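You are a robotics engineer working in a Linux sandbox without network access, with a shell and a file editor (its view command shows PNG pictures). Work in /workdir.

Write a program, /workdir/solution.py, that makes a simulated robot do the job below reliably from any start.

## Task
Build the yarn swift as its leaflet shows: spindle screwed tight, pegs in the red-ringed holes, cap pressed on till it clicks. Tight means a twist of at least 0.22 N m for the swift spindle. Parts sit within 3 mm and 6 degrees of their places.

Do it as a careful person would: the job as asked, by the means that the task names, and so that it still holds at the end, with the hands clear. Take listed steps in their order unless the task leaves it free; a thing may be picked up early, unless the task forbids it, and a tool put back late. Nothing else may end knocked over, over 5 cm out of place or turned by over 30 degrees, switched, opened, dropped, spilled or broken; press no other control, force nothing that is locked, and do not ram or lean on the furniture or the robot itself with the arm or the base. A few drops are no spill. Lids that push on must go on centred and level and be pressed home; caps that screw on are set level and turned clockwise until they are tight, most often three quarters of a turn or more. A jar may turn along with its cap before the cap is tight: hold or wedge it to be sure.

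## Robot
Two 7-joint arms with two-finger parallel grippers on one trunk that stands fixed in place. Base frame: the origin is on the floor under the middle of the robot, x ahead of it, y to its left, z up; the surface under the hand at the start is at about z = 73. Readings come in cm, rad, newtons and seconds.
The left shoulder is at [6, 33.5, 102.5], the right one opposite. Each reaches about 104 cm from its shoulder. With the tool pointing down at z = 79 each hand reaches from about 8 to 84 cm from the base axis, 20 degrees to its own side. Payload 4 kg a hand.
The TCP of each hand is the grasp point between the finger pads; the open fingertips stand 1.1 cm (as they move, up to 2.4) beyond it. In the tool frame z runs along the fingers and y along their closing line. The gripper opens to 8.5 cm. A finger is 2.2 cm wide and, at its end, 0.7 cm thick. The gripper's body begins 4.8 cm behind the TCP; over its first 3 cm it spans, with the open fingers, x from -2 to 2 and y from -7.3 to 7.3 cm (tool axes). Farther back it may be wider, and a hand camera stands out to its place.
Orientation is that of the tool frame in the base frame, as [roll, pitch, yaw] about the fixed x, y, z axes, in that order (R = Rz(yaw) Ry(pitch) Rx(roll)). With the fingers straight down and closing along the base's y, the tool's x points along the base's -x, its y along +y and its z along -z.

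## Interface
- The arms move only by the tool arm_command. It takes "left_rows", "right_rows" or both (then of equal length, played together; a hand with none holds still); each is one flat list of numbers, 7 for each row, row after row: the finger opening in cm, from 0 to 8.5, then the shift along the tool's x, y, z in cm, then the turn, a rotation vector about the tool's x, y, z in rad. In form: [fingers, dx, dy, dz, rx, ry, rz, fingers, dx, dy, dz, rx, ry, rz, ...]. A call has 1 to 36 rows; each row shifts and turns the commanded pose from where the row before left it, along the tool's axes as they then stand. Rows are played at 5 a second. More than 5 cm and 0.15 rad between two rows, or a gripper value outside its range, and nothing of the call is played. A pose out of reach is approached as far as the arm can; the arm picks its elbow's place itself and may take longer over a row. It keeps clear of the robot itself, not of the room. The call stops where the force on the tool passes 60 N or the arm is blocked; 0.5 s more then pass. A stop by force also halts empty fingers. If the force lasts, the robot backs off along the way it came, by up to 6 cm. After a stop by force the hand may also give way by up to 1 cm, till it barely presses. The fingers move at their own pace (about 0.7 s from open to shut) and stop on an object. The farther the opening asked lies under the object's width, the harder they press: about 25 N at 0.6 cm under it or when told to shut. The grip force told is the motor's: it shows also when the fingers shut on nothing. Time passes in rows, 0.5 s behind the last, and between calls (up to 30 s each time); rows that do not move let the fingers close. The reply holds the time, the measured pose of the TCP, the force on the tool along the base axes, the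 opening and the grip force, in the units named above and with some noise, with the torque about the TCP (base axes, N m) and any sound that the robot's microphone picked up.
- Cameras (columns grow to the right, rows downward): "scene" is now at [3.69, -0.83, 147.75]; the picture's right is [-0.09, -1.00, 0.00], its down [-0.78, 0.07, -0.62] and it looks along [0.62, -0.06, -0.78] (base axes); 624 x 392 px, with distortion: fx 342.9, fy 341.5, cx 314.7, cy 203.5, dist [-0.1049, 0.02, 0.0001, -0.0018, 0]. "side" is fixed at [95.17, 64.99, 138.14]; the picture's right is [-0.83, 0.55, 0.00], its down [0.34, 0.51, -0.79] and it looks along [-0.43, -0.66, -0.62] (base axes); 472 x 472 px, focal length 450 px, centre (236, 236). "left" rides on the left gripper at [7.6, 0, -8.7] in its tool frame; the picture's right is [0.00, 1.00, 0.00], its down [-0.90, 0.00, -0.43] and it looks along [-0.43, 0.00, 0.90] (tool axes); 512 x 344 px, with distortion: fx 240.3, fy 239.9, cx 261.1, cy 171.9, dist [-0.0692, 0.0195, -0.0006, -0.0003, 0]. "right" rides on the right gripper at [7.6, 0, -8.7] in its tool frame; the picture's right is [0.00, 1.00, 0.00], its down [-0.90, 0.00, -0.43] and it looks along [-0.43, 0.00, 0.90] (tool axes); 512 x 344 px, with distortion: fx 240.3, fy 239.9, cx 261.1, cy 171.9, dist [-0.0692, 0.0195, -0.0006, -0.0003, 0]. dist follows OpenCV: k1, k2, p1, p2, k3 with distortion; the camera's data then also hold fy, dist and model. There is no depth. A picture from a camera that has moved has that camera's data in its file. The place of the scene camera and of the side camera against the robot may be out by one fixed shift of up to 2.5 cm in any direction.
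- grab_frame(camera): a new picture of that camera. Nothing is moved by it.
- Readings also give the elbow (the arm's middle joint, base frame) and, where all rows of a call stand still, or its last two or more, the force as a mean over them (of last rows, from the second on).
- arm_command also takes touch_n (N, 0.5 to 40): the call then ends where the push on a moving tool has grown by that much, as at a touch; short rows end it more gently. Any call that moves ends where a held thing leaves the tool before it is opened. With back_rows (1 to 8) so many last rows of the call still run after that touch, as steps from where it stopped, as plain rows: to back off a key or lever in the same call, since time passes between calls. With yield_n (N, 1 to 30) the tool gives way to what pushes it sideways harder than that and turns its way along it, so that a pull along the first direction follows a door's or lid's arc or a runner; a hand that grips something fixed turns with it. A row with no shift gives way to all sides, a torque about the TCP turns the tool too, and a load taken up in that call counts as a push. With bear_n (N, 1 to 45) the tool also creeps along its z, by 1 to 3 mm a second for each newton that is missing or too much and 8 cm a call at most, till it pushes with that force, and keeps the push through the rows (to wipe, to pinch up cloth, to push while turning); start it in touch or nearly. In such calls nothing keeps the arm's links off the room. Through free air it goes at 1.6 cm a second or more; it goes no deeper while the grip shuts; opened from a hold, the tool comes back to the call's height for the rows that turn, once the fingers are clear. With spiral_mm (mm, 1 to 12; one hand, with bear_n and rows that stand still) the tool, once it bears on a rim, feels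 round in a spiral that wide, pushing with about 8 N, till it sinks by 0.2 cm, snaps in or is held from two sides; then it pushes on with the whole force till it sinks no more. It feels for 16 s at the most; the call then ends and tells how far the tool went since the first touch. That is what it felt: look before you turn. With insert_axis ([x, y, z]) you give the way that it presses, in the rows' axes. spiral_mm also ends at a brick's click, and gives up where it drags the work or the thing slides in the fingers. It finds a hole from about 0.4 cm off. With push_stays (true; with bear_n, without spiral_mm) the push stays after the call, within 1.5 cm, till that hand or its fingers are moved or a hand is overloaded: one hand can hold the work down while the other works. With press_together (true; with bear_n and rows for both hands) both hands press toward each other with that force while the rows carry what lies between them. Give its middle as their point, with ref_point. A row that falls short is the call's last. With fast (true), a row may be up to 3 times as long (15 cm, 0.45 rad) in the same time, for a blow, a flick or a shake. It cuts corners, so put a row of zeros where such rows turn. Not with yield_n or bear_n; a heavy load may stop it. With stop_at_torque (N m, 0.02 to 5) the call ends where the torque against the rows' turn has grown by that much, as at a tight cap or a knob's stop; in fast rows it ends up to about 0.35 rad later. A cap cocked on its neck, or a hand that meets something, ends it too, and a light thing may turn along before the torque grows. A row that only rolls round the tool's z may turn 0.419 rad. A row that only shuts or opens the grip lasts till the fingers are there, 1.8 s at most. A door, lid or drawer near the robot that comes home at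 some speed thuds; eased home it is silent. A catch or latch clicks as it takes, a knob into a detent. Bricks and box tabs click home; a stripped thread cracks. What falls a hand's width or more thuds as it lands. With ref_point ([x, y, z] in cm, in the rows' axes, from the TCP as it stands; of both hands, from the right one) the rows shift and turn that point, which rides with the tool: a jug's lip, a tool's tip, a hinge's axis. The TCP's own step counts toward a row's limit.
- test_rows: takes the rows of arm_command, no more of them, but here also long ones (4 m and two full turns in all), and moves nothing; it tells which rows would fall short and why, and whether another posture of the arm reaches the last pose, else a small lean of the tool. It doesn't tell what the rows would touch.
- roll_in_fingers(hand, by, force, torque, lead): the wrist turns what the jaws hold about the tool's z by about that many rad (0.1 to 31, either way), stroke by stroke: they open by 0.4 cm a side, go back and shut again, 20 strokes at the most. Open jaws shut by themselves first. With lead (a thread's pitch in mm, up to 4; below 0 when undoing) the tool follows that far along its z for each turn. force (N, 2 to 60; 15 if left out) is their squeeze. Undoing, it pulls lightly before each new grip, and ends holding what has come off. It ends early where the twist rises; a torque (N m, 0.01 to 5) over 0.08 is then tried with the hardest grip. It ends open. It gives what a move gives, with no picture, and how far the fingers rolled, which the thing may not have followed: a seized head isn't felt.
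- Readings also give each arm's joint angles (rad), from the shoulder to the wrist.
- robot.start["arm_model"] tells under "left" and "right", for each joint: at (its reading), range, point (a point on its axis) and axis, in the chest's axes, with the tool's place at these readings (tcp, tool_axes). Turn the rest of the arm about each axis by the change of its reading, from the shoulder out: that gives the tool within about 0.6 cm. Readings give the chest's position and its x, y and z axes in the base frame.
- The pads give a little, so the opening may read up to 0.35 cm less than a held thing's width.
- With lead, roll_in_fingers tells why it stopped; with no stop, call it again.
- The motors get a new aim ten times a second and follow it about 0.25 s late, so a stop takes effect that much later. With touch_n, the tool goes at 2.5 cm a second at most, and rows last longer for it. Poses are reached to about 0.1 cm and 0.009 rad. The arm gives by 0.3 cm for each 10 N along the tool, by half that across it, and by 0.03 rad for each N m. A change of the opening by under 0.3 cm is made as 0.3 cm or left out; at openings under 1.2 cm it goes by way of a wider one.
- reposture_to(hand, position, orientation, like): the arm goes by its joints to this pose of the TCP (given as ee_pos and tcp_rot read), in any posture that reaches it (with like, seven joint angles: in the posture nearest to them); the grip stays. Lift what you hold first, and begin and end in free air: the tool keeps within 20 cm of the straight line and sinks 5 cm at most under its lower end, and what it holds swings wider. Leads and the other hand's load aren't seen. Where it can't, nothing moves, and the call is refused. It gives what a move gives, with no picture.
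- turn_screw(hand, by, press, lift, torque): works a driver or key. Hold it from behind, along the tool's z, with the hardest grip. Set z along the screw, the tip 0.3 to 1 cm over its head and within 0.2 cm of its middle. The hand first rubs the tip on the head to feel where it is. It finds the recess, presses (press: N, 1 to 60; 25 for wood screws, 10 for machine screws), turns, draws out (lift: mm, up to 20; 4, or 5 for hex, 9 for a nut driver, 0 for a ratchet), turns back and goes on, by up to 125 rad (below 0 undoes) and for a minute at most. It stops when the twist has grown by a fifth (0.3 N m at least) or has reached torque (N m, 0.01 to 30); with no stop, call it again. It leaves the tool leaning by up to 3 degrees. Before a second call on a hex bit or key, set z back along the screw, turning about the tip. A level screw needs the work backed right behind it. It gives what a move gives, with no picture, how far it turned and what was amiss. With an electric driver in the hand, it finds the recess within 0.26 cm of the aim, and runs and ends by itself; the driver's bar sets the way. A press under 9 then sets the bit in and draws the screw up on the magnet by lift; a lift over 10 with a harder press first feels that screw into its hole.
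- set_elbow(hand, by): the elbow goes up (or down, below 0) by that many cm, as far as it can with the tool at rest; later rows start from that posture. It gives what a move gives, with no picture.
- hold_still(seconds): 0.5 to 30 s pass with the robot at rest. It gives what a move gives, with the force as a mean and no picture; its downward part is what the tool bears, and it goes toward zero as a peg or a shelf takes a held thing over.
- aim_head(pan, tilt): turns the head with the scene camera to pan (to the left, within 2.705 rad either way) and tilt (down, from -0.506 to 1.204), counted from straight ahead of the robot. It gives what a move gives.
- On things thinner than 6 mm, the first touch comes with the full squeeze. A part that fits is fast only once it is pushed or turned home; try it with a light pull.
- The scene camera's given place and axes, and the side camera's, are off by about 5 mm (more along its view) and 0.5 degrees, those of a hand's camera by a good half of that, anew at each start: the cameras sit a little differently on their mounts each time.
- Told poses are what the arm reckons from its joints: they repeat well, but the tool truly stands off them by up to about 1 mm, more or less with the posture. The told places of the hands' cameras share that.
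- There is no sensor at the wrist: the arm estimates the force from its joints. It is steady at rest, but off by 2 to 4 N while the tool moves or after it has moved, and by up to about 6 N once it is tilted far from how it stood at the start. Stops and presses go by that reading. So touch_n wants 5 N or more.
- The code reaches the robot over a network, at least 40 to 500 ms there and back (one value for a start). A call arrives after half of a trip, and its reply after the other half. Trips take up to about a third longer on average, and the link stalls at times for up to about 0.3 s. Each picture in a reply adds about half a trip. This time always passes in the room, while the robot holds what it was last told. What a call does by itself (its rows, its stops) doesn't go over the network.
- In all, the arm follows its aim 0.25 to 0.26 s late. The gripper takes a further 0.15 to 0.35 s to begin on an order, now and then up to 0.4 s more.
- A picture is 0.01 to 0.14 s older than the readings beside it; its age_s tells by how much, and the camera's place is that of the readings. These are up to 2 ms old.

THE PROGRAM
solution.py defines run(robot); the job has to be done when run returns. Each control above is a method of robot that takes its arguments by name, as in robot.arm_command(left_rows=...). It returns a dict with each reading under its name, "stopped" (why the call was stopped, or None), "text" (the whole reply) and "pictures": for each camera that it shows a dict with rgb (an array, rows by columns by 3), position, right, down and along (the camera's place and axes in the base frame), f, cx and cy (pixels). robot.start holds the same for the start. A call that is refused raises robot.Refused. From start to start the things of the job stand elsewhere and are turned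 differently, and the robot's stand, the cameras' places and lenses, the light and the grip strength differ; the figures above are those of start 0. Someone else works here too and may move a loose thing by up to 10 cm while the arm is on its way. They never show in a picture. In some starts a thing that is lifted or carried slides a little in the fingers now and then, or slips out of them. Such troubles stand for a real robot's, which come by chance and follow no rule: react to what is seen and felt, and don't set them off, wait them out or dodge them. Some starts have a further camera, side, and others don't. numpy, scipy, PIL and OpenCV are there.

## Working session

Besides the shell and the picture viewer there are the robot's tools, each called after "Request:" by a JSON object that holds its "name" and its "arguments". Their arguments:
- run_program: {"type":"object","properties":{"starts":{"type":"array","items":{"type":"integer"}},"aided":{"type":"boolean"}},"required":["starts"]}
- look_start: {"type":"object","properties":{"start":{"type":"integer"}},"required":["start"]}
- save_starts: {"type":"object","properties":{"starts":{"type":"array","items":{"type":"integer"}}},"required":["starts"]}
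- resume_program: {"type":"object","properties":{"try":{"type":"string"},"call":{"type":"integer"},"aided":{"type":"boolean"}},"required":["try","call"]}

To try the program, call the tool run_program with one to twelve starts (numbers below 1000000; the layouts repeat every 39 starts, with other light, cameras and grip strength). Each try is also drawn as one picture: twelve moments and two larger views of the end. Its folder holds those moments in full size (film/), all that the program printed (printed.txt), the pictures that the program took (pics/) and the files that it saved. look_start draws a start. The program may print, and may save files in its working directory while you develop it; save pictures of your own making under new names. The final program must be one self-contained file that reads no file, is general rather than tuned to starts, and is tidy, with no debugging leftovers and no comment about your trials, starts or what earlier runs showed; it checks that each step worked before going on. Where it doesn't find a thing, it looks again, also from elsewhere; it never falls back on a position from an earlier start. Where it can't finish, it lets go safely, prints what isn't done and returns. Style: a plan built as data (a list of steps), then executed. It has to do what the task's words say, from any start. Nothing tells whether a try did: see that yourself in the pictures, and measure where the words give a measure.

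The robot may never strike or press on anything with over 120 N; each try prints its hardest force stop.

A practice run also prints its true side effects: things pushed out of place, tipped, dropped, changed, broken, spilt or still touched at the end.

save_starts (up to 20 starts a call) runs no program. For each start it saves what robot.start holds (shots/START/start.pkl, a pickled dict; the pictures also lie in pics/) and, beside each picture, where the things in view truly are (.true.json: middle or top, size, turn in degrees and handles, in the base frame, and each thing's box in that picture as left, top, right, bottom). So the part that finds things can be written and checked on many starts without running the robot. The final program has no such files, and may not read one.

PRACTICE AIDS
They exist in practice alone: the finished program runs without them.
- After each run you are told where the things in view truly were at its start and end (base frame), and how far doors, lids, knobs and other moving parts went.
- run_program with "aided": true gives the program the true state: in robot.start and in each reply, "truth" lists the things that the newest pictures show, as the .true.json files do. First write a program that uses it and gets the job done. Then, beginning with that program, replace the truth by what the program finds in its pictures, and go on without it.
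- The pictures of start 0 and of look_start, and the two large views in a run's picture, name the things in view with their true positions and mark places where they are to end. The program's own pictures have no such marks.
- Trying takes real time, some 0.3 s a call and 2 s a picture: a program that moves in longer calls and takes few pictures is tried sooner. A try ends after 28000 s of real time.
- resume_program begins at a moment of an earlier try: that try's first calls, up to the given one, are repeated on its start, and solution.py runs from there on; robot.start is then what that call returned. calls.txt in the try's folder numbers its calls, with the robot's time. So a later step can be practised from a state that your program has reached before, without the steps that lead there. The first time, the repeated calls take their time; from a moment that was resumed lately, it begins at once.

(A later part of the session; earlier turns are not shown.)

```bash
cd /workdir; cat src/a_geometry.py src/b_kit.py src/c_vision.py
```

```text
"""Builds the yarn swift of the leaflet with two arms and their hand cameras.

Lengths are in cm and poses are 4 x 4 matrices in the robot's base frame. Parts are
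found by their colour, measured by fitting their edges, and measured again in the
fingers before they are mated. PLAN, at the end of the file, lists the steps.
"""
import re
from collections import Counter, namedtuple
from contextlib import suppress
from functools import lru_cache
from itertools import islice, product

import cv2
import numpy as np
from scipy.ndimage import maximum_filter1d
from scipy.optimize import linprog
from scipy.spatial import ConvexHull, cKDTree
from scipy.spatial.transform import Rotation

X, Y, Z = np.eye(3)
DEG = np.pi / 180


class Setback(Exception):
    """Something did not go as expected; the step looks again and starts over."""


# ---------------------------------------------------------------- poses

def shift(offset):
    pose = np.eye(4)
    pose[:3, 3] = offset
    return pose


def turn(vector):
    pose = np.eye(4)
    pose[:3, :3] = Rotation.from_rotvec(np.asarray(vector, float)).as_matrix()
    return pose


def flat(x, y, z, yaw=0.0):
    return shift([x, y, z]) @ turn(Z * yaw)


def twist(six):
    return shift(six[:3]) @ turn(six[3:])


def inverse(pose):
    return np.linalg.inv(pose)


def carry(pose, points):
    return np.asarray(points) @ pose[:3, :3].T + pose[:3, 3]


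def carry_each(poses, points):
    return points @ np.swapaxes(poses[..., :3, :3], -1, -2) + poses[..., None, :3, 3]


def raised(pose, by):
    return shift(Z * by) @ pose


def place_of(pose):
    return pose[:3, 3]


def yaw_of(pose):
    return np.arctan2(pose[1, 0], pose[0, 0])


def rotation_vector(matrix):
    return Rotation.from_matrix(matrix[..., :3, :3]).as_rotvec()


def wrap(angle, period=2 * np.pi):
    return (angle + period / 2) % period - period / 2


def length(vectors):
    return np.linalg.norm(vectors, axis=-1)


def unit(vectors):
    return vectors / np.maximum(length(vectors), 1e-9)[..., None]


def circle(radius, z=0.0, count=24, x=0.0):
    angles = np.arange(count) * 2 * np.pi / count
    return np.c_[x + radius * np.cos(angles), radius * np.sin(angles), np.full(count, z)]


def lattice(*axes):
    return np.stack(np.meshgrid(*axes, indexing="ij"), -1).reshape(-1, len(axes))


def in_batches(function, rows, *arguments, size=500):
    """A function's value for each row of a long array, worked out piecewise to spare memory."""
    return np.concatenate([function(rows[n:n + size], *arguments) for n in range(0, len(rows), size)])


# ---------------------------------------------------------------- shapes

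class Solid:
    """A convex body, given by its corners."""

    def __init__(self, corners):
        self.corners = np.asarray(corners, float)
        self.hull = ConvexHull(self.corners)
        self.planes = np.unique(self.hull.equations.round(4), axis=0)
        self.low, self.high = self.corners.min(0), self.corners.max(0)

    def distance(self, points):
        return (points @ self.planes[:, :3].T + self.planes[:, 3]).max(-1)

    def hides(self, eye, points, shrink):
        """Which of the points the body covers, seen from the eye."""
        near = eye @ self.planes[:, :3].T + self.planes[:, 3] + shrink
        far = points @ self.planes[:, :3].T + self.planes[:, 3] + shrink
        cut = near / np.where(np.abs(near - far) < 1e-9, 1e-9, near - far)
        enter = np.where(near > 0, np.where(far > 0, 2, cut), 0).max(1)
        leave = np.where((near <= 0) & (far > 0), cut, 1).min(1)
        return enter < leave

    def skin(self, spacing):
        """Points spread over the surface."""
        points = []
        for a, b, c in self.corners[self.hull.simplices]:
            n = int(max(length(b - a), length(c - a), length(c - b)) / spacing * 2) + 1
            u, v = lattice(range(n + 1), range(n + 1)).T / n
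            points.append((a + u[:, None] * (b - a) + v[:, None] * (c - a))[u + v <= 1.001])
        points = np.vstack(points)
        _, first = np.unique(np.round(points / spacing), axis=0, return_index=True)
        return np.vstack([self.corners, points[first]])


def box(xs, ys, zs):
    return Solid(lattice(xs, ys, zs))


def rod(*rings, count=12):
    """A turned body through (radius, height) rings."""
    return Solid(np.vstack([circle(r, z, count) for r, z in rings]))


def line(a, b, weight=1.0):
    """Samples of a straight edge: point, tangent and weight in each row."""
    a, b = np.asarray(a, float), np.asarray(b, float)
    count = max(2, int(length(b - a) / 0.25))
    inset = min(0.15 / length(b - a), 0.35)
    points = a + np.linspace(inset, 1 - inset, count)[:, None] * (b - a)
    return np.c_[points, np.tile(unit(b - a), (count, 1)), np.full(count, weight)]


def hoop(radius, z, x=0.0, weight=1.0):
    points = circle(radius, z, int(12 + radius * 16), x)
    return np.c_[points, unit(np.cross(Z, points - [x, 0, z])), np.full(len(points), weight)]


def bend(below, ring, above):
    """The hoop where two flanks of a turned body meet, with the normals of both in each row."""
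    rows = hoop(*ring)
    outward = unit(rows[:, :3] * [1, 1, 0])
    return np.hstack([rows] + [outward * dz - Z * dr for dr, dz in np.diff([below, ring, above], axis=0)])


def outline(corners, weight=1.0):
    return np.vstack([line(a, b, weight) for a, b in zip(corners, np.roll(corners, -1, 0))])


class Shape:
    """What a thing fills (solids), which edges it shows, and its turned profiles."""

    def __init__(self, solids, edges=(), profiles=()):
        self.solids = solids
        self.edges = np.vstack([np.empty((0, 7)), *edges])
        self.low = np.min([s.low for s in solids], 0)
        self.high = np.max([s.high for s in solids], 0)
        flanks = [line([r0, 0, z0], [r1, 0, z1]) for profile in profiles
                  for (r0, z0), (r1, z1) in zip(profile, profile[1:])]
        self.flanks = np.vstack([np.empty((0, 7)), *flanks])
        bends = [bend(*rings) for profile in profiles for rings in zip(profile, profile[1:], profile[2:])]
        self.bends = np.vstack([np.empty((0, 13)), *bends])

    @lru_cache(None)
    def skin(self, spacing=0.9):
        return np.vstack([solid.skin(spacing) for solid in self.solids])

    def distance(self, points, reach=4.0):
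        result = np.full(len(points), reach)
        for solid in self.solids:
            near = ((points > solid.low - reach) & (points < solid.high + reach)).all(1)
            if near.any():
                result[near] = np.minimum(result[near], solid.distance(points[near]))
        return result

    def contours(self, eye):
        """The fixed edges, and the outline of what is turned, as it is seen from the eye."""
        r, _, z, dr, _, dz, weight = self.flanks.T
        cosine = (r + dr * (eye[2] - z) / dz) / max(np.hypot(eye[0], eye[1]), 1e-6)
        seen = np.abs(cosine) < 0.95
        facing = (self.bends[:, 7:].reshape(-1, 2, 3) * (eye - self.bends[:, None, :3])).sum(2)
        # Edges of more weight are bores and rings in a level face, and do not show from the side.
        edge_on = (self.edges[:, 6] > 1) & (np.abs(unit(eye - self.edges[:, :3])[:, 2]) < 0.2)
        rows = [self.edges[~edge_on], self.bends[facing.prod(1) < 0, :7]]
        for side in (1, -1):
            angle = np.arctan2(eye[1], eye[0]) + side * np.arccos(np.clip(cosine, -1, 1))
            c, s = np.cos(angle), np.sin(angle)
            rows.append(np.c_[r * c, r * s, z, dr * c, dr * s, dz, weight][seen])
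        return np.vstack(rows)


class Thing:
    def __init__(self, kind, shape, pose):
        self.kind, self.shape, self.pose = kind, shape, pose

    def at(self, pose):
        return Thing(self.kind, self.shape, pose)

    def distance(self, points):
        return self.shape.distance(carry(inverse(self.pose), points))

    def hides(self, eye, points, shrink=0.04):
        back = inverse(self.pose)
        eye, points = carry(back, eye), carry(back, points)
        return np.any([solid.hides(eye, points, shrink) for solid in self.shape.solids], 0)

    def skin(self, spacing=0.9):
        return carry(self.pose, self.shape.skin(spacing))


def pieces(things):
    """Each solid of the things, as a thing of its own."""
    return [Thing(thing.kind, Shape([solid]), thing.pose) for thing in things for solid in thing.shape.solids]


def higher_than(height, things):
    return [piece for piece in pieces(things) if carry(piece.pose, piece.shape.solids[0].corners)[:, 2].max() > height]


# ---------------------------------------------------------------- the kit
# Bars lie along their x with the origin in the middle of the underside. Turned parts
# stand along their z with the origin on the face that they rest on when fitted.

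BARS = ("dark arm", "pale arm", "foot", "cross bar")
BORE = 0.425
FOOT_HEIGHT, ARM_HEIGHT, WASHER_HEIGHT, CAP_HEIGHT = 2.0, 1.6, 0.4, 2.6
KNOB_HEIGHT, STUD, PIN, PIN_RADIUS = 3.4, 1.8, 3.4, 0.39
PIN_TOP = KNOB_HEIGHT + PIN
TENON, TENON_RADIUS, PEG_HEIGHT, RING_AT = 1.4, 0.36, 8.2, 14.0
SURFACE_GUESS, BOARD_THICKNESS = 73.0, 0.9


def bar(span, width, height, notch_up, holes=(), rings=()):
    """A bar with a half-lap notch and a bore in its middle."""
    x, y, notch, middle = span / 2, width / 2, width / 2 + 0.04, height / 2
    back, face = (0, height) if notch_up else (height, 0)
    solids = [box((-x, -notch), (-y, y), (0, height)), box((notch, x), (-y, y), (0, height)),
              box((-notch - 0.2, notch + 0.2), (-y, y), (back, middle))]
    side = [(-x, back), (x, back), (x, face), (notch, face), (notch, middle),
            (-notch, middle), (-notch, face), (-x, face)]
    edges = [outline([(a, s * y, z) for a, z in side], 0.5) for s in (1, -1)]
    edges += [line((a, -y, z), (a, y, z)) for a, z in side]
    edges.append(hoop(BORE, middle if notch_up else height, weight=2.0))
    for radius, places in ((BORE, holes), (1.25, rings)):
        edges += [hoop(radius, height, s * a, 2.0) for a in places for s in (1, -1)]
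    edges = np.vstack(edges)
    return Shape(solids, [edges[edges[:, 2] > 0.1]])


def turned(profiles, hoops):
    solids = [rod(a, b) for profile in profiles for a, b in zip(profile, profile[1:])]
    return Shape(solids, [hoop(*ring) for ring in hoops], profiles)


KNOB_PROFILE = [(1.87, 0), (2.03, 0.18), (2.03, KNOB_HEIGHT - 0.18), (1.84, KNOB_HEIGHT)]
PEG_PROFILE = [(0.88, 0), (0.89, 0.8), (0.63, 2.9), (0.62, 4.6), (0.89, 6.6), (0.88, 7.6), (0.55, PEG_HEIGHT)]
FOOT_SIZE, ARM_SIZE, HOLES = (20, 3.4, FOOT_HEIGHT), (39, 3.0, ARM_HEIGHT), (10, RING_AT, 18)
SHAPES = {
    "foot": bar(*FOOT_SIZE, True),
    "cross bar": bar(*FOOT_SIZE, False),
    "dark arm": bar(*ARM_SIZE, True, HOLES, [RING_AT]),
    "pale arm": bar(*ARM_SIZE, False, HOLES, [RING_AT]),
    "washer": turned([[(2.0, 0), (2.0, WASHER_HEIGHT)]],
                     [(1.99, WASHER_HEIGHT - 0.03), (2.0, 0), (0.48, WASHER_HEIGHT, 0, 2.0)]),
    "spindle": turned([[(PIN_RADIUS, -STUD), (PIN_RADIUS, 0)], KNOB_PROFILE,
                       [(PIN_RADIUS, KNOB_HEIGHT), (PIN_RADIUS, PIN_TOP - 0.18), (0.25, PIN_TOP)]],
                      [KNOB_PROFILE[0], KNOB_PROFILE[-1], (0.35, -STUD), (0.25, PIN_TOP)]),
    "peg": turned([[(TENON_RADIUS, -TENON), (TENON_RADIUS, 0)], PEG_PROFILE],
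                  [(0.87, 0), (0.3, -TENON), (0.55, PEG_HEIGHT, 0, 0.5)]),
    "cap": turned([[(1.28, 0), (1.28, 1.97), (1.0, 2.45)]], [(1.27, 0), (1.0, 2.45), (BORE, 0, 0, 2.0)]),
}
# A bar that lies upside down counts as one of another shape.
OVERTURNED = {"foot": bar(*FOOT_SIZE, False), "cross bar": bar(*FOOT_SIZE, True),
              "dark arm": bar(*ARM_SIZE, False, HOLES), "pale arm": bar(*ARM_SIZE, True, HOLES)}
# Radius and middle height of the body that a turned part lies on.
BODIES = {"spindle": (2.05, KNOB_HEIGHT / 2), "peg": (0.9, PEG_HEIGHT / 2), "cap": (1.3, CAP_HEIGHT / 2)}

# The work board has its origin in the middle of its top, with x pointing away from the robot.
BOARD_HALF = np.array([29.0, 43.0])
BOARD_CORNERS = np.c_[BOARD_HALF * [(1, 1), (-1, 1), (-1, -1), (1, -1)], np.zeros(4)]
PEG_SOCKETS = lattice((-9.0, -1.0), (-25.0, -34.0))
SPINDLE_SOCKET, WASHER_POST = np.array([-4.0, 35.0]), np.array([-14.0, 35.0])
SOCKET_HEIGHT, POST_HEIGHT = 1.6, 0.8


def board_shape():
    """The board's outline, and the blocks on it that hold the pegs, the spindle and the washer."""
    blocks = [(at, 1.25, SOCKET_HEIGHT) for at in PEG_SOCKETS]
    blocks += [(SPINDLE_SOCKET, 1.2, 2.0), (WASHER_POST, 1.0, POST_HEIGHT)]
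    solids = [box((x - half, x + half), (y - half, y + half), (0, height)) for (x, y), half, height in blocks]
    tops = [outline(np.sign(BOARD_CORNERS) * half + [*at, height]) for at, half, height in blocks[:-1]]
    return Shape(solids, [outline(BOARD_CORNERS)[::4], *tops])


SHAPES["board"] = board_shape()
SHAPES["leaflet"] = Shape([Solid([(x, y, z) for x, z in ((-9.8, 0), (9.7, 0), (4.4, 26.6), (3.0, 26.6))
                                  for y in (-21, 21)])])
LEAFLET_AT = np.array([19.0, 0, 0])


# ---------------------------------------------------------------- the hand

FULL_OPENING = 8.5
CAMERA = np.array([[0, -0.9028, -0.4301, 7.6], [1, 0, 0, 0], [0, -0.4301, 0.9028, -8.65], [0, 0, 0, 1]])


def fingertip(opening):
    """How far the fingertips stand beyond the TCP."""
    return np.sqrt(5.7 ** 2 - (opening / 2 - 0.55) ** 2) - 3.24


@lru_cache(None)
def finger_shape(opening):
    y, tip = opening / 2, fingertip(opening)
    solids = []
    for s in (1, -1):
        solids.append(box((-1.1, 1.1), (s * y, s * (y + 0.75)), (tip - 3.75, tip)))
        solids.append(box((-0.8, 0.8), (s * (y + 0.7), s * (y + 1.4)), (tip - 4, tip - 0.6)))
        solids.append(box((-1.4, 1.4), (s * y, s * (y + 3)), (tip - 5.4, tip - 3.75)))
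        elbow = -6.0 - 0.35 * opening
        solids.append(Solid([(x, s * a, z) for x in (-1.95, 1.95) for a, z in (
            (y + 0.1, tip - 4), (y + 3, tip - 4.2), (6.5, elbow + 0.8), (6.2, elbow - 0.8), (0.8, -8))]))
    return Shape(solids)


PAD_EDGES = [((-1.1, 4.24, -2.5), (-1.1, 4.24, 0.5)), ((-0.6, 4.25, 1.07), (0.6, 4.25, 1.07)),
             ((1.0, 4.3, 0.81), (1.0, 4.9, 0.81)), ((1.1, 4.37, -2.5), (1.1, 4.37, 0.4)),
             ((1.1, 4.4, -2.7), (1.1, 4.9, -2.7)), ((1.1, 4.88, -2.5), (1.1, 4.88, 0.4))]
OPEN_PADS = Shape([box((-1, 1), (-1, 1), (-20, -18))],
                  [line(np.multiply(a, (1, s, 1)), np.multiply(b, (1, s, 1)), 3.0)
                   for a, b in PAD_EDGES for s in (1, -1)])
PALM = Shape([box((-2, 2), (-3.8, 3.8), (-9.5, -4.6)),
              rod((3.9, -9.5), (3.9, -22), (4.7, -27), (4.7, -35)),
              box((-5.6, -2.7), (-1.6, 1.6), (-11.8, -7.8)),
              box((3.5, 9.8), (-1.5, 1.5), (-12.2, -7.9)),
              box((3.5, 8), (-4.8, 4.8), (-15.8, -13.6))])


# ---------------------------------------------------------------- pictures

class View:
    """A hand camera's picture, freed of its distortion, where it was taken, and the hands in it."""

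    def __init__(self, picture, mount, hands):
        lens = np.array([[picture["f"], 0, picture["cx"]],
                         [0, picture.get("fy", picture["f"]), picture["cy"]], [0, 0, 1.0]])
        height, width = picture["rgb"].shape[:2]
        self.lens = lens + [[0, 0, 20], [0, 0, 12], [0, 0, 0]]
        u, v = cv2.initUndistortRectifyMap(lens, np.array(picture.get("dist", np.zeros(5)), float),
                                           None, self.lens, (width + 40, height + 24), cv2.CV_32FC1)
        self.image = cv2.remap(picture["rgb"].astype(np.float32), u, v, cv2.INTER_CUBIC,
                               borderMode=cv2.BORDER_REPLICATE)
        self.smooth = cv2.GaussianBlur(self.image, (0, 0), 0.6)
        self.inside = (u > 1) & (u < width - 2) & (v > 1) & (v < height - 2)
        told = shift(picture["position"])
        told[:3, :3] = Rotation.from_matrix(
            np.array([picture["right"], picture["down"], picture["along"]]).T).as_matrix()
        self.tool = told @ inverse(CAMERA)
        self.mount, self.hands, self.likenesses = mount, hands, {}

    @property
    def camera(self):
        return self.tool @ self.mount

    def project(self, points, camera=None):
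        """Pixels and depths of points of the base frame."""
        local = carry(inverse(self.camera if camera is None else camera), points) @ self.lens.T
        return local[..., :2] / np.maximum(local[..., 2:], 0.5), local[..., 2]

    def shadow(self, things, margin):
        """The pixels that the things cover, widened by a margin."""
        mask = np.zeros(self.inside.shape, np.uint8)
        for thing in things:
            for solid in thing.shape.solids:
                pixels, depth = self.project(carry(thing.pose, solid.corners))
                if (depth > 0.5).sum() > 2:
                    corners = pixels[depth > 0.5].clip(-4000, 4000).round().astype(np.int32)
                    cv2.fillConvexPoly(mask, cv2.convexHull(corners), 1)
        return cv2.dilate(mask, np.ones((2 * margin + 1,) * 2, np.uint8)) > 0


def facing(view, point):
    """A frame at the point whose z runs along the line of sight."""
    along = unit(point - place_of(view.camera))
    return shift(point) @ turn(unit(np.cross(Z, along)) * np.arccos(along[2]))


def sample(image, pixels):
    pixels = pixels.astype(np.float32)
    return cv2.remap(image, pixels[..., 0], pixels[..., 1], cv2.INTER_LINEAR)


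# ---------------------------------------------------------------- fitting edges

Edges = namedtuple("Edges", "points normals weights pixels offsets strengths")


def visible_edges(view, thing, blockers):
    """The thing's edge samples that show clearly in the view: points, pixels, normals, weights."""
    eye = place_of(view.camera)
    rows = thing.shape.contours(carry(inverse(thing.pose), eye))
    points = carry(thing.pose, rows[:, :3])
    pixels, depth = view.project(points)
    ahead, _ = view.project(carry(thing.pose, rows[:, :3] + 0.05 * rows[:, 3:6]))
    normals = unit(ahead - pixels)[:, ::-1] * [1, -1]
    keep = (depth > 3) & (length(ahead - pixels) > 0.012 * view.lens[0, 0] / np.maximum(depth, 1))
    keep &= sample(view.inside.astype(np.float32), pixels[None])[0] > 0.99
    keep[keep] = ~thing.hides(eye, points[keep], 0.06)
    for other in blockers:
        keep[keep] = ~other.hides(eye, points[keep], -0.12 if other.kind == "fingers" else 0.06)
    rows, points, pixels, normals = rows[keep], points[keep], pixels[keep], normals[keep]
    weights = rows[:, 6].copy()
    a, b = cKDTree(pixels).query_pairs(3.5, output_type="ndarray").T
    gap = np.abs(((pixels[a] - pixels[b]) * normals[a]).sum(1))
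    crowded = (np.abs((normals[a] * normals[b]).sum(1)) > 0.97) & (gap > 0.6) & (gap < 2.6)
    weights[np.r_[a[crowded], b[crowded]]] *= 0.15
    return rows[:, :3], pixels, normals, weights


def seek_edges(view, thing, blockers, reach):
    """Looks across each visible edge of the thing for the steps in the picture."""
    points, pixels, normals, weights = visible_edges(view, thing, blockers)
    if len(points) < 4:
        return None
    steps = np.arange(-reach - 1.5, reach + 1.6, 0.5)
    across = pixels[:, None] + steps[:, None] * normals[:, None]
    along = normals[:, None, ::-1] * [0.7, -0.7]
    colours = sum(sample(view.smooth, across + k * along) for k in (-1, 0, 1)) / 3
    slope = length(colours[:, 4:] - colours[:, :-4]) / 2
    before, peak, after = slope[:, :-2], slope[:, 1:-1], slope[:, 2:]
    bend = np.minimum(before - 2 * peak + after, -1e-6)
    offsets = steps[3:-3] + 0.25 * (before - after) / bend
    strength = np.where((peak > before) & (peak >= after), np.clip((peak - 2.5) / 10, 0, 1), 0)
    strength *= np.sqrt(peak / np.maximum(peak.max(1, keepdims=True), 1e-6))
    best = np.argsort(-strength, 1)[:, :3 + reach // 4]
    return Edges(points, normals, weights, pixels, np.take_along_axis(offsets, best, 1),
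                 np.take_along_axis(strength, best, 1))


def match(edges, slid, slack):
    """For samples slid along their normals: the miss to the likeliest step, and its support."""
    misses = edges.offsets - slid[..., None]
    support = edges.strengths / (1 + (misses / slack) ** 2) ** 2
    best = support.argmax(-1)[..., None]
    return np.take_along_axis(misses, best, -1)[..., 0], np.take_along_axis(support, best, -1)[..., 0]


# A sight is one thing in one view. Each of its links names an unknown twist, given in a
# frame, that moves the thing (sign 1) or the camera (sign -1).
Sight = namedtuple("Sight", "view thing blockers links")
Link = namedtuple("Link", "unknown frame sign")


def unknown(spreads, spread, frame, sign=1):
    """Adds an unknown twist with that prior spread to the list, and returns a link to it."""
    spreads.append(spread)
    return Link(len(spreads) - 1, frame, sign)


def group_links(spreads, things, spread, frame):
    """Links for things that move as one, but for the play of a bar in another's notch."""
    whole = unknown(spreads, spread, frame)
    return [[unknown(spreads, (0.02, 0.02, 0, 0, 0, 0.015), thing.pose), whole] if n and thing.kind in BARS else [whole]
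            for n, thing in enumerate(things)]


def moved(sight, values):
    """A sight's thing as it stands against its view, with the unknown twists applied."""
    pose = sight.thing.pose
    for link in sight.links:
        motion = twist(values[link.unknown])
        pose = link.frame @ (motion if link.sign > 0 else inverse(motion)) @ inverse(link.frame) @ pose
    return sight.thing.at(pose)


def sliding(sight, edges, values):
    """How far the twists have slid each sample along its normal, and how fast they do so."""
    view = sight.view
    points = carry(moved(sight, values).pose, edges.points)
    pixels, depth = view.project(points)
    rate = edges.normals @ view.lens[:2]
    rate[:, 2] -= (edges.normals * pixels).sum(1)
    rate = rate / depth[:, None] @ view.camera[:3, :3].T
    jacobian = np.zeros((len(points), len(values), 6))
    for link in sight.links:
        parts = rate, np.cross(points - place_of(link.frame), rate)
        jacobian[:, link.unknown] = link.sign * np.hstack([part @ link.frame[:3, :3] for part in parts])
    return ((pixels - edges.pixels) * edges.normals).sum(1), jacobian.reshape(len(points), -1)


def scan(sights, spreads, reach):
    """Of many twists drawn within the spreads, those under which most edge is borne out."""
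    spreads, random = np.array(spreads, float), np.random.default_rng(0)
    best, found = np.zeros_like(spreads), []
    for sight in sights:
        edges = seek_edges(sight.view, sight.thing, sight.blockers, reach)
        if edges is not None:
            found.append((edges, sliding(sight, edges, best)[1]))
    singly = [(np.eye(len(spreads))[n, :, None], 2.0) for n in reversed(range(len(spreads)))]
    for scale, slack in [(1.0, 3.5), (0.4, 2.5)] + singly + [(0.15, 2.0)]:
        trials = best + scale * spreads * random.normal(size=(400,) + spreads.shape)
        trials[0] = best
        total = -0.3 * ((trials / np.maximum(spreads, 1e-6)) ** 2).sum((1, 2))
        for edges, jacobian in found:
            total += match(edges, trials.reshape(400, -1) @ jacobian.T, slack)[1] @ edges.weights
        best = trials[total.argmax()]
    return best


def adjust(sights, spreads, reaches):
    """Finds the twists, with the given prior spreads, that lay the edges on the pictures.

    Edges are sought within each of the reaches in turn, in pixels. Returns the twists,
    and for each sight the amount of edge that is borne out and the amount that should show.
    """
    prior = 1 / np.maximum(np.ravel(spreads), 1e-5) ** 2
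    values = np.zeros((len(spreads), 6))
    for reach in reaches:
        if reach > 6:
            values = scan(sights, spreads, reach)
            continue
        found = [seek_edges(s.view, moved(s, values), s.blockers, reach) for s in sights]
        for slack in (reach * 0.6, reach * 0.45, reach * 0.3):
            normal, pull = np.diag(prior), -prior * values.ravel()
            for sight, edges in zip(sights, found):
                if edges is not None:
                    slid, jacobian = sliding(sight, edges, values)
                    miss, support = match(edges, slid, slack)
                    weighted = jacobian.T * (support * edges.weights / max(slack, 1.0))
                    normal += weighted @ jacobian
                    pull += weighted @ miss
            values += np.linalg.solve(normal, pull).reshape(-1, 6)
    scores = np.zeros((len(sights), 2))
    for score, sight, edges in zip(scores, sights, found):
        if edges is not None:
            support = match(edges, sliding(sight, edges, values)[0], 1.5)[1]
            score[:] = support @ edges.weights, edges.weights.sum()
    return values, scores
```

```bash
cd /workdir; cat src/d_finding.py src/e_arm.py
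```

```text
# ---------------------------------------------------------------- finding things by colour

# Mean and spread of log(red / green), log(blue / green) and log(green), against the board's.
TINTS = {
    "board": ((0, 0, -0.1), (0.08, 0.08, 0.6)),
    "foot": ((0.46, -0.29, 0.2), (0.07, 0.07, 0.25)),
    "cross bar": ((0.67, -0.23, -0.05), (0.08, 0.1, 0.25)),
    "dark arm": ((0.47, -0.01, -0.25), (0.08, 0.08, 0.3)),
    "pale arm": ((0.3, -0.09, 0.48), (0.1, 0.07, 0.16)),
    "washer": ((0.2, 0.15, 0.62), (0.08, 0.08, 0.22)),
    "spindle": ((0.5, -0.08, -0.45), (0.09, 0.1, 0.45)),
    "peg": ((0.71, -0.32, -0.35), (0.09, 0.11, 0.4)),
    "cap": ((1.13, 0.09, -0.5), (0.18, 0.12, 0.45)),
}
TO_TINTS = np.float32([[1, 0, 0], [-1, -1, 1], [0, 1, 0]])
# Length, width and height of the patch of its colour that a lying part shows from above.
PATCHES = {
    "foot": FOOT_SIZE, "cross bar": FOOT_SIZE, "dark arm": ARM_SIZE, "pale arm": ARM_SIZE,
    "washer": (3.4, 3.4, 0.8), "spindle": (3.4, 3.4, 2.1), "peg": (8.0, 1.4, 0.9), "cap": (2.4, 2.4, 1.3),
}
# A bar's patch tells its line well, but less well where along it the bar lies.
SLIDES = sorted(np.arange(-7, 8) * 1.5, key=abs)
# Heights over the board at which a fallen part may lie: partly on it, on the base, or on the arms.
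PERCHES = (1.0, 2.0, 4.0, 7.0)
MAP_STEP = 0.5
MAP = np.stack(np.meshgrid(np.arange(5, 115, MAP_STEP), np.arange(-80, 80, MAP_STEP), indexing="ij"), -1)


def likeness(view, kind):
    """For each pixel, how like the colour of that kind of thing it is, from 0 to 1."""
    logs = np.log(np.maximum(view.smooth, 0) + 8)
    tints = logs @ TO_TINTS
    board = (tints[..., 0] < -0.04) & (tints[..., 1] < -0.05) & (view.smooth[..., 1] > 35)
    if board.mean() < 0.02:
        return np.zeros(board.shape, np.float32)
    mean, spread = np.float32(TINTS[kind])
    mean += np.median(tints[board], 0)
    # An overexposed channel may be as bright as the others and the kind's colour suggest.
    hue = np.float32([mean[0], 0, mean[1]])
    logs = np.where(view.smooth > 205, (logs - hue).max(-1, keepdims=True) + hue, logs)
    return np.exp(-0.5 * (((logs @ TO_TINTS - mean) / spread) ** 2).sum(-1))


def map_at(height):
    return np.dstack([MAP, np.full(MAP.shape[:2], height)])


def colour_at(points, kind, views, covers):
    """How like the kind's colour the points look, and how well they are seen."""
    total, weight = np.zeros((2,) + points.shape[:-1], np.float32)
    for view in views:
        pixels, depth = view.project(points)
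        free = view.inside & ~view.shadow(view.hands + covers, 2)
        seen = sample(free.astype(np.float32), pixels) * (depth > 3) * (30 / np.maximum(depth, 15)) ** 2
        if kind not in view.likenesses:
            view.likenesses[kind] = likeness(view, kind)
        total += seen * sample(view.likenesses[kind], pixels)
        weight += seen
    return total / np.maximum(weight, 1e-6), np.minimum(weight * 5, 1)


def patches(kind, size, height, yaws, views, covers, count=2, within=True):
    """The places (x, y, yaw) where a rectangle of the kind's colour shows best."""
    like, seen = colour_at(map_at(height), kind, views, covers)
    like = like * seen + 0.2 * (1 - seen)
    half = np.array(size) / 2
    span = np.arange(-int(length(half + 3) / MAP_STEP), int(length(half + 3) / MAP_STEP) + 1) * MAP_STEP
    x, y = np.meshgrid(span, span, indexing="ij")
    scores = []
    for yaw in yaws:
        c, s = np.cos(yaw), np.sin(yaw)
        out = np.maximum(np.abs(c * x + s * y) - half[0], np.abs(c * y - s * x) - half[1])
        inner, rim = np.clip(0.5 - out / MAP_STEP, 0, 1), (out > 0.9) & (out < 2.4)
        scores.append(cv2.filter2D(like, -1, inner / inner.sum() - 0.7 * rim / rim.sum()))
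    best, turns, found = np.max(scores, 0) * within, np.argmax(scores, 0), []
    while len(found) < count and best.max() > (0.15 if not found else 0.7 * found[0][0]):
        cell = np.unravel_index(best.argmax(), best.shape)
        found.append((best[cell], (*MAP[cell], yaws[turns[cell]])))
        best[length(MAP - MAP[cell]) < 3] = 0
    return [place for _, place in found]


def lying(kind, x, y, z, yaw):
    """The pose of a turned part on its side, with the middle of its body over x, y."""
    radius, middle = BODIES[kind]
    return flat(x, y, z + radius, yaw) @ turn(Y * np.pi / 2) @ shift(-Z * middle)


def ways_to_rest(kind, x, y, z, yaw):
    """The poses in which a part may rest, given where its colour shows."""
    upright = flat(x, y, z, yaw)
    if kind in BARS:
        return [upright]
    if kind == "washer":
        return [upright, shift(Z * POST_HEIGHT) @ upright]
    if kind == "peg":
        return [lying(kind, x, y, z, yaw + a) for a in (0, np.pi)]
    on_side = [lying(kind, x, y, z, a) for a in np.arange(0, 360, 20) * DEG]
    if kind == "spindle":
        return on_side + [shift(Z * 2.0) @ upright]
    return on_side + [upright, upright @ shift(Z * CAP_HEIGHT) @ turn(X * np.pi)]


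def middle_of(thing):
    return carry(thing.pose, (thing.shape.low + thing.shape.high) / 2)


def colour_shares(things, kind, views, others, least_seen=0.4):
    """How much each of some things of one shape shows the colour of that kind, where it is seen."""
    shape = things[0].shape
    outward = (shape.skin() - (shape.low + shape.high) / 2) / (shape.high - shape.low).clip(3)
    skins = carry_each(np.array([thing.pose for thing in things]), shape.skin() - 0.9 * outward)
    like, seen = colour_at(skins, kind, views, higher_than(skins[..., 2].max(1).mean(), others))
    return (like * seen).mean(1) / np.maximum(seen.mean(1), least_seen)


def refit(things, views, others, spread, reaches, axes=np.eye(4)):
    """The one motion that fits the things to the views, and the share and amount of edge that bear it out."""
    frame, spreads = shift(middle_of(things[0]) - place_of(axes)) @ axes, []
    linked = list(zip(things, group_links(spreads, things, spread, frame)))
    sights = [Sight(view, thing, view.hands + others + [t for t in things if t is not thing], links)
              for view in views for thing, links in linked]
    values, scores = adjust(sights, spreads, reaches)
    amount, expected = scores.sum(0)
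    return frame @ twist(values[0]) @ inverse(frame), amount / max(expected, 1.0), amount


Fit = namedtuple("Fit", "thing share amount merit")


def is_askew(thing):
    """Whether a thing neither stands upright nor lies level."""
    return length(thing.pose[2, :2]) > 0.003 and abs(thing.pose[2, 2]) > 0.003


def fitted(thing, views, others, reaches):
    """A resting thing, slid and turned to fit the views. One that lies askew may also rise and tip."""
    spread, axes = (0.6, 0.6, 0, 0, 0, 0.15), np.eye(4)
    if is_askew(thing):
        size = thing.shape.high - thing.shape.low
        spread, axes = (0.5, 0.5, 0.5, *1.2 / np.maximum(np.roll(size, 1), np.roll(size, 2)).clip(6)), thing.pose
    motion, share, amount = refit([thing], views, others, spread, reaches, axes)
    return Fit(thing.at(motion @ thing.pose), share, amount, amount * share ** 2)


def least_share(kind):
    """The share of its edges that a thing must show, to count as seen. A bar's long ones prove little."""
    return 0.62 if kind in BARS else 0.36


def best_fit(guesses, views, others, possible=lambda thing: True):
    """Of several lists of guesses at a thing, the fit that the views bear out best; None if none is."""
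    def ranked(fits):
        return sorted(fits, key=lambda fit: -fit.merit)

    fits = []
    for things in guesses:
        if len(things) > 4:
            things = [fit.thing for fit in ranked(fitted(thing, views, others, (9, 4)) for thing in things)[:4]]
        new = [fitted(thing, views, others, (12, 4, 3, 2)) for thing in things]
        fits = ranked(fits + [fit for fit in new if fit.amount > 15 and possible(fit.thing)])
        if fits and fits[0].share > 0.7:
            break
    return fits[0] if fits and fits[0].share > least_share(fits[0].thing.kind) - 0.04 else None


def on_board(board, points, margin=0.0):
    local = carry(inverse(board.pose), points)
    return (np.abs(local[..., :2]) < BOARD_HALF - margin).all(-1)


def find_board(views, top):
    """The green board, as the rectangle of its size that holds the most green."""
    like, seen = colour_at(map_at(top), "board", views, [])
    green = cv2.morphologyEx((like * seen > 0.4).astype(np.uint8), cv2.MORPH_OPEN, np.ones((3, 3)))
    if green.sum() * MAP_STEP ** 2 < 1500:
        return None
    places = patches("board", 2 * BOARD_HALF, top, np.arange(-15, 16, 1.5) * DEG, views, [], 1)
    fit = best_fit([[Thing("board", SHAPES["board"], flat(x, y, top, yaw))] for x, y, yaw in places], views, [])
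    return fit and fit.thing


def peg_in_socket(views, board, others):
    """The fit of a peg that stands in a socket of the board and is none of the others; or None."""
    def stands(peg):
        shaft = carry(peg.pose, np.outer(np.arange(1, 7.5, 0.5), Z))
        like, seen = colour_at(shaft[None], "peg", views, [t for t in others if t.kind != "peg"])
        return (like * seen).mean() > 0.3 and all(t.distance(shaft).min() > 0 for t in others)

    guesses = [[Thing("peg", SHAPES["peg"], board.pose @ shift([x, y, SOCKET_HEIGHT]))] for x, y in PEG_SOCKETS]
    return best_fit(guesses, views, others + [board], stands)


def guesses_at(kind, views, covers, top, within=True):
    """Lists of guesses at a part that rests at that height, by where its colour shows."""
    span, width, height = PATCHES[kind]
    yaws = np.arange(0, 180, 120 / span if span > width else 180) * DEG
    slides = [along for along in SLIDES if abs(along) < (0.3 * span if kind in BARS else 1)]
    places = patches(kind, (span, width), top + height, yaws, views, covers, within=within)
    return [[Thing(kind, SHAPES[kind], pose @ shift(X * along)) for pose in ways_to_rest(kind, x, y, top, yaw)]
            for x, y, yaw in places for along in slides]


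def has_own_colour(thing, views, others):
    """Whether a part shows the colour of its kind, more than that of its twin in size."""
    shares = {twin: colour_shares([thing], twin, views, others)[0]
              for twin in PATCHES if PATCHES[twin] == PATCHES[thing.kind]}
    return shares[thing.kind] >= max(0.15, *shares.values())


def find_level(kind, views, board, others, lift=0.0):
    """The fit of a part that rests square, that high over the board or on the table beside it; or None."""
    top, guesses = board.pose[2, 3] + lift, []
    for things in guesses_at(kind, views, others, top):
        for on in {bool(on_board(board, middle_of(things[0]), margin)) for margin in (-2.5, 2.5)}:
            guesses.append([thing.at(raised(thing.pose, 0 if on else -BOARD_THICKNESS)) for thing in things])

    def possible(thing):
        sunk = thing.skin()[:, 2].min() < top - 0.5
        over_board = on_board(board, middle_of(thing), -0.5 if sunk else -1.0)
        return sunk != over_board and has_own_colour(thing, views, others)

    in_socket = kind == "peg" and peg_in_socket(views, board, others)
    return in_socket or best_fit(guesses, views, others + [board], possible)


def settled(thing, relief):
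    """The thing, let down on to what is under it and tipped till it rests there."""
    for most in (0.3, 0.12):
        points, middle = thing.skin(), middle_of(thing)
        levers = np.c_[np.ones(len(points)), (points - middle)[:, :2]]
        rise, along_x, along_y = linprog((1, 0, 0), -levers, points[:, 2] - relief.height(points),
                                         bounds=((None, None), (-most, most), (-most, most))).x
        thing = thing.at(shift(middle + Z * rise) @ turn([along_y, -along_x, 0]) @ shift(-middle) @ thing.pose)
    return thing


def find_perched(kind, views, board, others):
    """The fit of a part that lies on other things or leans on them; or None."""
    top, random = board.pose[2, 3], np.random.default_rng(len(views))
    broad = [piece for piece in pieces(others) if (piece.shape.high - piece.shape.low)[:2].min() > 1]
    relief, within = Relief(broad + [board], top - BOARD_THICKNESS), on_board(board, map_at(top), 1.0)

    def scored(guesses):
        """Lists of level guesses, with how much colour they show once they have come to rest."""
        return [(colour_shares([settled(thing, relief) for thing in things[::5]], kind, views, others, 1.0).mean()
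                 * on_board(board, middle_of(things[0])), things) for things in guesses]

    def nudged(things, along, across, yaw):
        frame = flat(*middle_of(things[0]), yaw_of(things[0].pose))
        motion = frame @ flat(along, across, 0, yaw) @ inverse(frame)
        return [thing.at(motion @ thing.pose) for thing in things]

    guesses = []
    for lift in PERCHES:
        best = scored(guesses_at(kind, views, higher_than(top + lift + PATCHES[kind][2], others), top + lift, within))
        for spread in np.outer((1, 0.6, 0.3), (3.0, 1.2, 0.1) if kind in BARS else (0.8, 0.8, 0.15)):
            best = sorted(best, key=lambda row: -row[0])[:3]
            best += scored(nudged(things, *random.normal(0, spread)) for _, things in best for _ in range(7))
        guesses += sorted(best, key=lambda row: -row[0])[:1]
    guesses = [things for _, things in sorted(guesses, key=lambda row: -row[0])]
    if kind in BARS:
        guesses += [nudged(things, along, 0, 0) for along in SLIDES[1:9] for things in guesses[:2]]
    guesses = [[settled(thing, relief) for thing in things] for things in guesses]
    if kind in BARS:
        guesses = [[bar, other_way_up(bar)] + [rolled(bar, by) for by in (-0.6, -0.3, 0.3, 0.6) if is_askew(bar)]
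                   for bar, in guesses]
    return best_fit(guesses, views, others + [board], lambda thing: has_own_colour(thing, views, others))


def rolled(bar, by):
    middle = shift(Z * bar.shape.high[2] / 2)
    return bar.at(bar.pose @ middle @ turn(X * by) @ inverse(middle))


def other_way_up(thing):
    """The part, turned over where it lies."""
    if thing.kind in BARS:
        return Thing(thing.kind, (SHAPES if is_overturned(thing) else OVERTURNED)[thing.kind], thing.pose)
    middle = shift(Z * BODIES[thing.kind][1])
    return thing.at(thing.pose @ middle @ turn(Y * np.pi) @ inverse(middle))


def is_overturned(thing):
    return thing.shape is not SHAPES[thing.kind]


def find_anyhow(kind, views, board, others):
    """The fit of a part that may have fallen, however it has come to lie; or None."""
    level, perched = find_level(kind, views, board, others), find_perched(kind, views, board, others)
    if perched and perched.share > least_share(kind) + 0.1 and (not level or perched.merit > 1.15 * level.merit):
        return perched
    return level


def rough_mount(views):
    """Where the camera sits on the hand, by the open finger pads in its views."""
    fits = []
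    for offset in lattice((0,), (-0.3, 0, 0.3), (-1.0, -0.5, 0, 0.5, 1.0)):
        for view in views:
            view.mount = CAMERA @ shift(offset)
        sights = [Sight(view, Thing("pads", OPEN_PADS, view.tool), [], [Link(0, view.camera, -1)])
                  for view in views]
        values, scores = adjust(sights, [(0.3, 0.3, 0.4, 0, 0, 0.005)], (20, 4, 3, 2))
        fits.append((scores[:, 0].sum(), views[0].mount @ twist(values[0])))
    return max(fits, key=lambda fit: fit[0])[1]


def calibrate(views_by_hand, bars, others):
    """How each camera sits on its hand, from the bars and the open finger pads in its views.

    Returns the mounts, and the height by which the bars truly lie above where they were found.
    """
    spreads = [(0.15,) * 3 + (0.006,) * 3] * 2 + [(0, 0, 0.15, 0, 0, 0)]
    spreads += [(1, 1, 0.02, 0.001, 0.001, 0.05)] * len(bars)
    sights = []
    for hand, views in enumerate(views_by_hand):
        for view in views:
            mount = Link(hand, view.camera, -1)
            links = [Link(2, np.eye(4), 1), Link(len(spreads), view.tool, -1), mount]
            spreads.append((0.04,) * 3 + (0.001,) * 3)
            sights.append(Sight(view, Thing("pads", OPEN_PADS, view.tool), [], [mount]))
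            for n, thing in enumerate(bars):
                blockers = view.hands + others + [b for b in bars if b is not thing]
                sights.append(Sight(view, thing, blockers, [Link(3 + n, thing.pose, 1)] + links))
    values, _ = adjust(sights, spreads, (5, 4, 3, 2, 2))
    return [views[0].mount @ twist(value) for views, value in zip(views_by_hand, values)], values[2, 2]


# ---------------------------------------------------------------- arms

ROW_SHIFT, ROW_TURN, CALL_ROWS = 4.5, 0.14, 36
EASY_POSTURE = np.array([0.1, 0.65, -0.6, 1.5, 0.35, 1.1, 2.0])
DOWN = np.diag([-1.0, 1, -1, 1])


def pointing(place, yaw, lean=0.0, lean_to=0.0):
    """A tool pose with the fingers down, their tips leaned towards the direction lean_to."""
    axis = np.array([np.sin(lean_to), -np.cos(lean_to), 0])
    return shift(place) @ turn(axis * lean) @ turn(Z * yaw) @ DOWN


def sweep(start, goal, about_tool=False, long_way=False, step=ROW_SHIFT, per_row=1):
    """Evenly spaced poses after start up to goal, turning about the vertical or the tool."""
    change = goal[:3, :3] @ start[:3, :3].T
    axis = start[:3, 2] if about_tool else Z
    swung = change @ axis
    swing = unit(np.cross(axis, swung)) * np.arccos(np.clip(axis @ swung, -1, 1))
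    spin = rotation_vector(turn(-swing)[:3, :3] @ change) @ axis
    if long_way:
        spin -= np.copysign(2 * np.pi, spin)
    if not about_tool:
        swing = turn(-Z * spin)[:3, :3] @ swing
    way = place_of(goal) - place_of(start)
    count = per_row * int(max(length(way) / step, np.hypot(spin, length(swing)) / ROW_TURN) + 1)
    poses = []
    for part in np.arange(1, count + 1) / count:
        turns = turn(swing * part), turn(axis * spin * part)
        pose = (turns[0] @ turns[1] if about_tool else turns[1] @ turns[0]) @ start
        pose[:3, 3] = place_of(start) + way * part
        poses.append(pose)
    return poses


class Chain:
    """An arm's joints, to tell beforehand what it can reach. Works on batches of postures."""

    def __init__(self, model, chest):
        self.at = np.array(model["at"])
        self.low, self.high = np.array(model["range"]).T
        self.points = carry(chest, model["point"])
        self.axes = unit(np.array(model["axis"]) @ chest[:3, :3].T)
        tool = shift(model["tcp"])
        tool[:3, :3] = Rotation.from_matrix(np.transpose(model["tool_axes"])).as_matrix()
        self.tool = chest @ tool
        self.shoulder = self.points[1]

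    def forward(self, joints):
        """The tool's poses, and the joints' points and axes."""
        pose = np.tile(np.eye(4), (len(joints), 1, 1))
        step, points, axes = pose.copy(), [], []
        for point, axis, angles in zip(self.points, self.axes, (joints - self.at).T):
            points.append(pose[:, :3, :3] @ point + pose[:, :3, 3])
            axes.append(pose[:, :3, :3] @ axis)
            cross = np.cross(np.eye(3), axis)
            step[:, :3, :3] = (np.eye(3) + np.sin(angles)[:, None, None] * cross
                               + (1 - np.cos(angles))[:, None, None] * (cross @ cross))
            step[:, :3, 3] = point - step[:, :3, :3] @ point
            pose = pose @ step
        return pose @ self.tool, np.stack(points, 1), np.stack(axes, 1)

    def approach(self, joints, goals, rounds, ease):
        """Postures that reach the goals, drawn towards the easy one, and by how much they miss."""
        for _ in range(rounds):
            tool, points, axes = self.forward(joints)
            error = np.c_[(goals - tool)[:, :3, 3] / 30,
                          rotation_vector(goals[:, :3, :3] @ tool[:, :3, :3].transpose(0, 2, 1))]
            miss = length(error) * 30
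            error /= np.maximum(length(error) / 0.7, 1)[:, None]
            rates = np.concatenate([np.cross(axes, tool[:, None, :3, 3] - points) / 30, axes], 2)
            drift = ease * (EASY_POSTURE - joints) * [0, 0, 1, 0, 0, 0, 0]
            error -= (drift[:, None] @ rates)[:, 0]
            gains = np.linalg.solve(rates.transpose(0, 2, 1) @ rates + 1e-3 * np.eye(6), error[..., None])
            joints = joints + drift + (rates @ gains)[..., 0]
            joints[:, 3] = np.maximum(joints[:, 3], 0.12)
        return joints, miss

    def strain(self, joints, miss):
        """A cost that grows as a posture nears the ends of its joints, and is infinite beyond."""
        room = np.minimum(joints - self.low, self.high - joints)
        cost = (np.maximum(1 - room / [0.4, 0.3, 0.4, 0.7, 0.4, 0.35, 0.6], 0) ** 2).sum(1) * 4
        return np.where((miss < 0.1) & (room > 0.1).all(1), cost, np.inf)

    def solve(self, goals):
        """Easy postures for the goals, and their strain."""
        goals = np.asarray(goals)
        joints = np.tile(EASY_POSTURE, (len(goals), 1))
        rolled = np.linalg.solve(self.forward(joints[:1])[0], goals)
        joints[:, 6] += np.arctan2(rolled[:, 1, 0] - rolled[:, 0, 1], rolled[:, 0, 0] + rolled[:, 1, 1])
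        joints, _ = self.approach(joints, goals, 7, 0.5)
        joints, miss = self.approach(joints, goals, 4, 0.0)
        joints[:, 6] = wrap(joints[:, 6])
        return joints, self.strain(joints, miss)

    def can_follow(self, joints, poses):
        """Whether the arm gets along the poses from that posture, without winding up its wrist."""
        joints = joints[None]
        for pose in poses[::2] + poses[-1:]:
            joints, miss = self.approach(joints, pose[None], 3, 0.1)
            beyond = np.maximum(self.low - joints, joints - self.high)[0]
            if miss[0] > 1.0 or (beyond > [0, 0, 0, 0, 0, 0.05, 0.3]).any():
                return False
        return True


class Arm:
    """One arm with its hand: what it was told, what it reads, and what it holds."""

    def __init__(self, robot, side):
        self.robot, self.side = robot, side
        self.sign = 1 if side == "left" else -1
        chest = shift(robot.start["chest position"])
        chest[:3, :3] = np.transpose(robot.start["chest axes"])
        self.chain = Chain(robot.start["arm_model"][side], chest)
        self.mount = CAMERA
        self.other = self.held = self.held_name = self.destination = None
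        self.heard_click = False
        self.take_in(robot.start, True)
        self.opening = min(self.width, FULL_OPENING)

    def take_in(self, reply, anew):
        """Keeps a reply's readings; anew says that the arm now aims where it stands."""
        def read(name):
            return np.array(reply[f"{self.side}_{name}"], float)

        self.pose = shift(read("ee_pos"))
        self.pose[:3, :3] = Rotation.from_euler("xyz", read("tcp_rot")).as_matrix()
        self.joints, self.width = read("joint angles"), float(read("width"))
        self.squeezes = read("grasp_force") > 5
        self.stopped = reply["stopped"]
        self.heard_click |= bool(re.search("heard:.*(snap|click)", reply["text"]))
        if anew or self.stopped:
            self.aim = self.pose

    def call(self, control, **arguments):
        """One of the robot's controls that moves the hand by itself."""
        self.take_in(getattr(self.robot, control)(hand=self.side, **arguments), True)

    def rows_through(self, poses):
        rows = []
        for pose in poses:
            step = inverse(self.aim) @ pose
            rows += [self.opening, *place_of(step), *rotation_vector(step)]
            self.aim = pose
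        return [float(number) for number in rows]

    def fell_short(self):
        off = inverse(self.aim) @ self.pose
        if length(place_of(off)) > 1.0 or length(rotation_vector(off)) > 0.08:
            self.aim = self.pose
            return True
        return bool(self.stopped)

    def go(self, goal, step=ROW_SHIFT, **options):
        """A straight move that comes to rest."""
        return play({self: sweep(self.aim, goal, step=step) + [goal]}, **options)

    def contorted(self):
        """Whether the arm stands far from the easy posture for its pose, as with a flipped wrist."""
        return np.abs(self.joints - self.chain.solve([self.aim])[0][0])[:6].max() > 1.1

    def unwind(self, goal):
        """Goes to the goal by the joints, if the posture is far from the easy one there."""
        easy = self.chain.solve([goal])[0][0]
        if self.contorted() or abs(self.joints[6] - easy[6]) > 3:
            with suppress(self.robot.Refused):
                self.call("reposture_to", position=place_of(goal).tolist(), like=easy.tolist(),
                          orientation=Rotation.from_matrix(goal[:3, :3]).as_euler("xyz").tolist())

    def fingers(self, opening):
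        self.opening = float(np.clip(opening, 0, FULL_OPENING))
        play({self: [self.aim]})

    def grips(self, width, or_more=0.0):
        """Whether the fingers stand as they do on a thing that wide."""
        return -0.55 < self.width - width < 0.35 + or_more

    def has_lost_load(self):
        return self.held is not None and self.width < WIDTHS[self.held.kind] - 0.5

    def look(self):
        picture = self.robot.grab_frame(camera=self.side)["pictures"][self.side]
        own = [thing for thing in self.body() if thing.kind != "palm"]
        return View(picture, self.mount, own + self.other.body())

    def body(self):
        """The hand as it stands, and what it holds."""
        things = [Thing("fingers", finger_shape(round(self.width, 1)), self.pose),
                  Thing("palm", PALM, self.pose)]
        return things + ([self.held.at(self.pose @ self.held.pose)] if self.held else [])


def play(moves, **options):
    """Moves each arm through its poses, one to a row. Tells whether they got to the last."""
    count = max(map(len, moves.values()))
    moves = {arm: poses + poses[-1:] * (count - len(poses)) for arm, poses in moves.items()}
    for first in range(0, count, CALL_ROWS):
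        rows = {f"{arm.side}_rows": arm.rows_through(poses[first:first + CALL_ROWS])
                for arm, poses in moves.items()}
        reply = next(iter(moves)).robot.arm_command(**rows, **options)
        for arm in moves:
            arm.take_in(reply, "bear_n" in options)
        if any([arm.fell_short() for arm in moves]):
            return False
    return True


def fly(moves):
    """Plays a long move, after which the arms aim anew from where they have got to."""
    arrived = play(moves)
    for arm in moves:
        arm.aim = arm.pose
    return arrived
```

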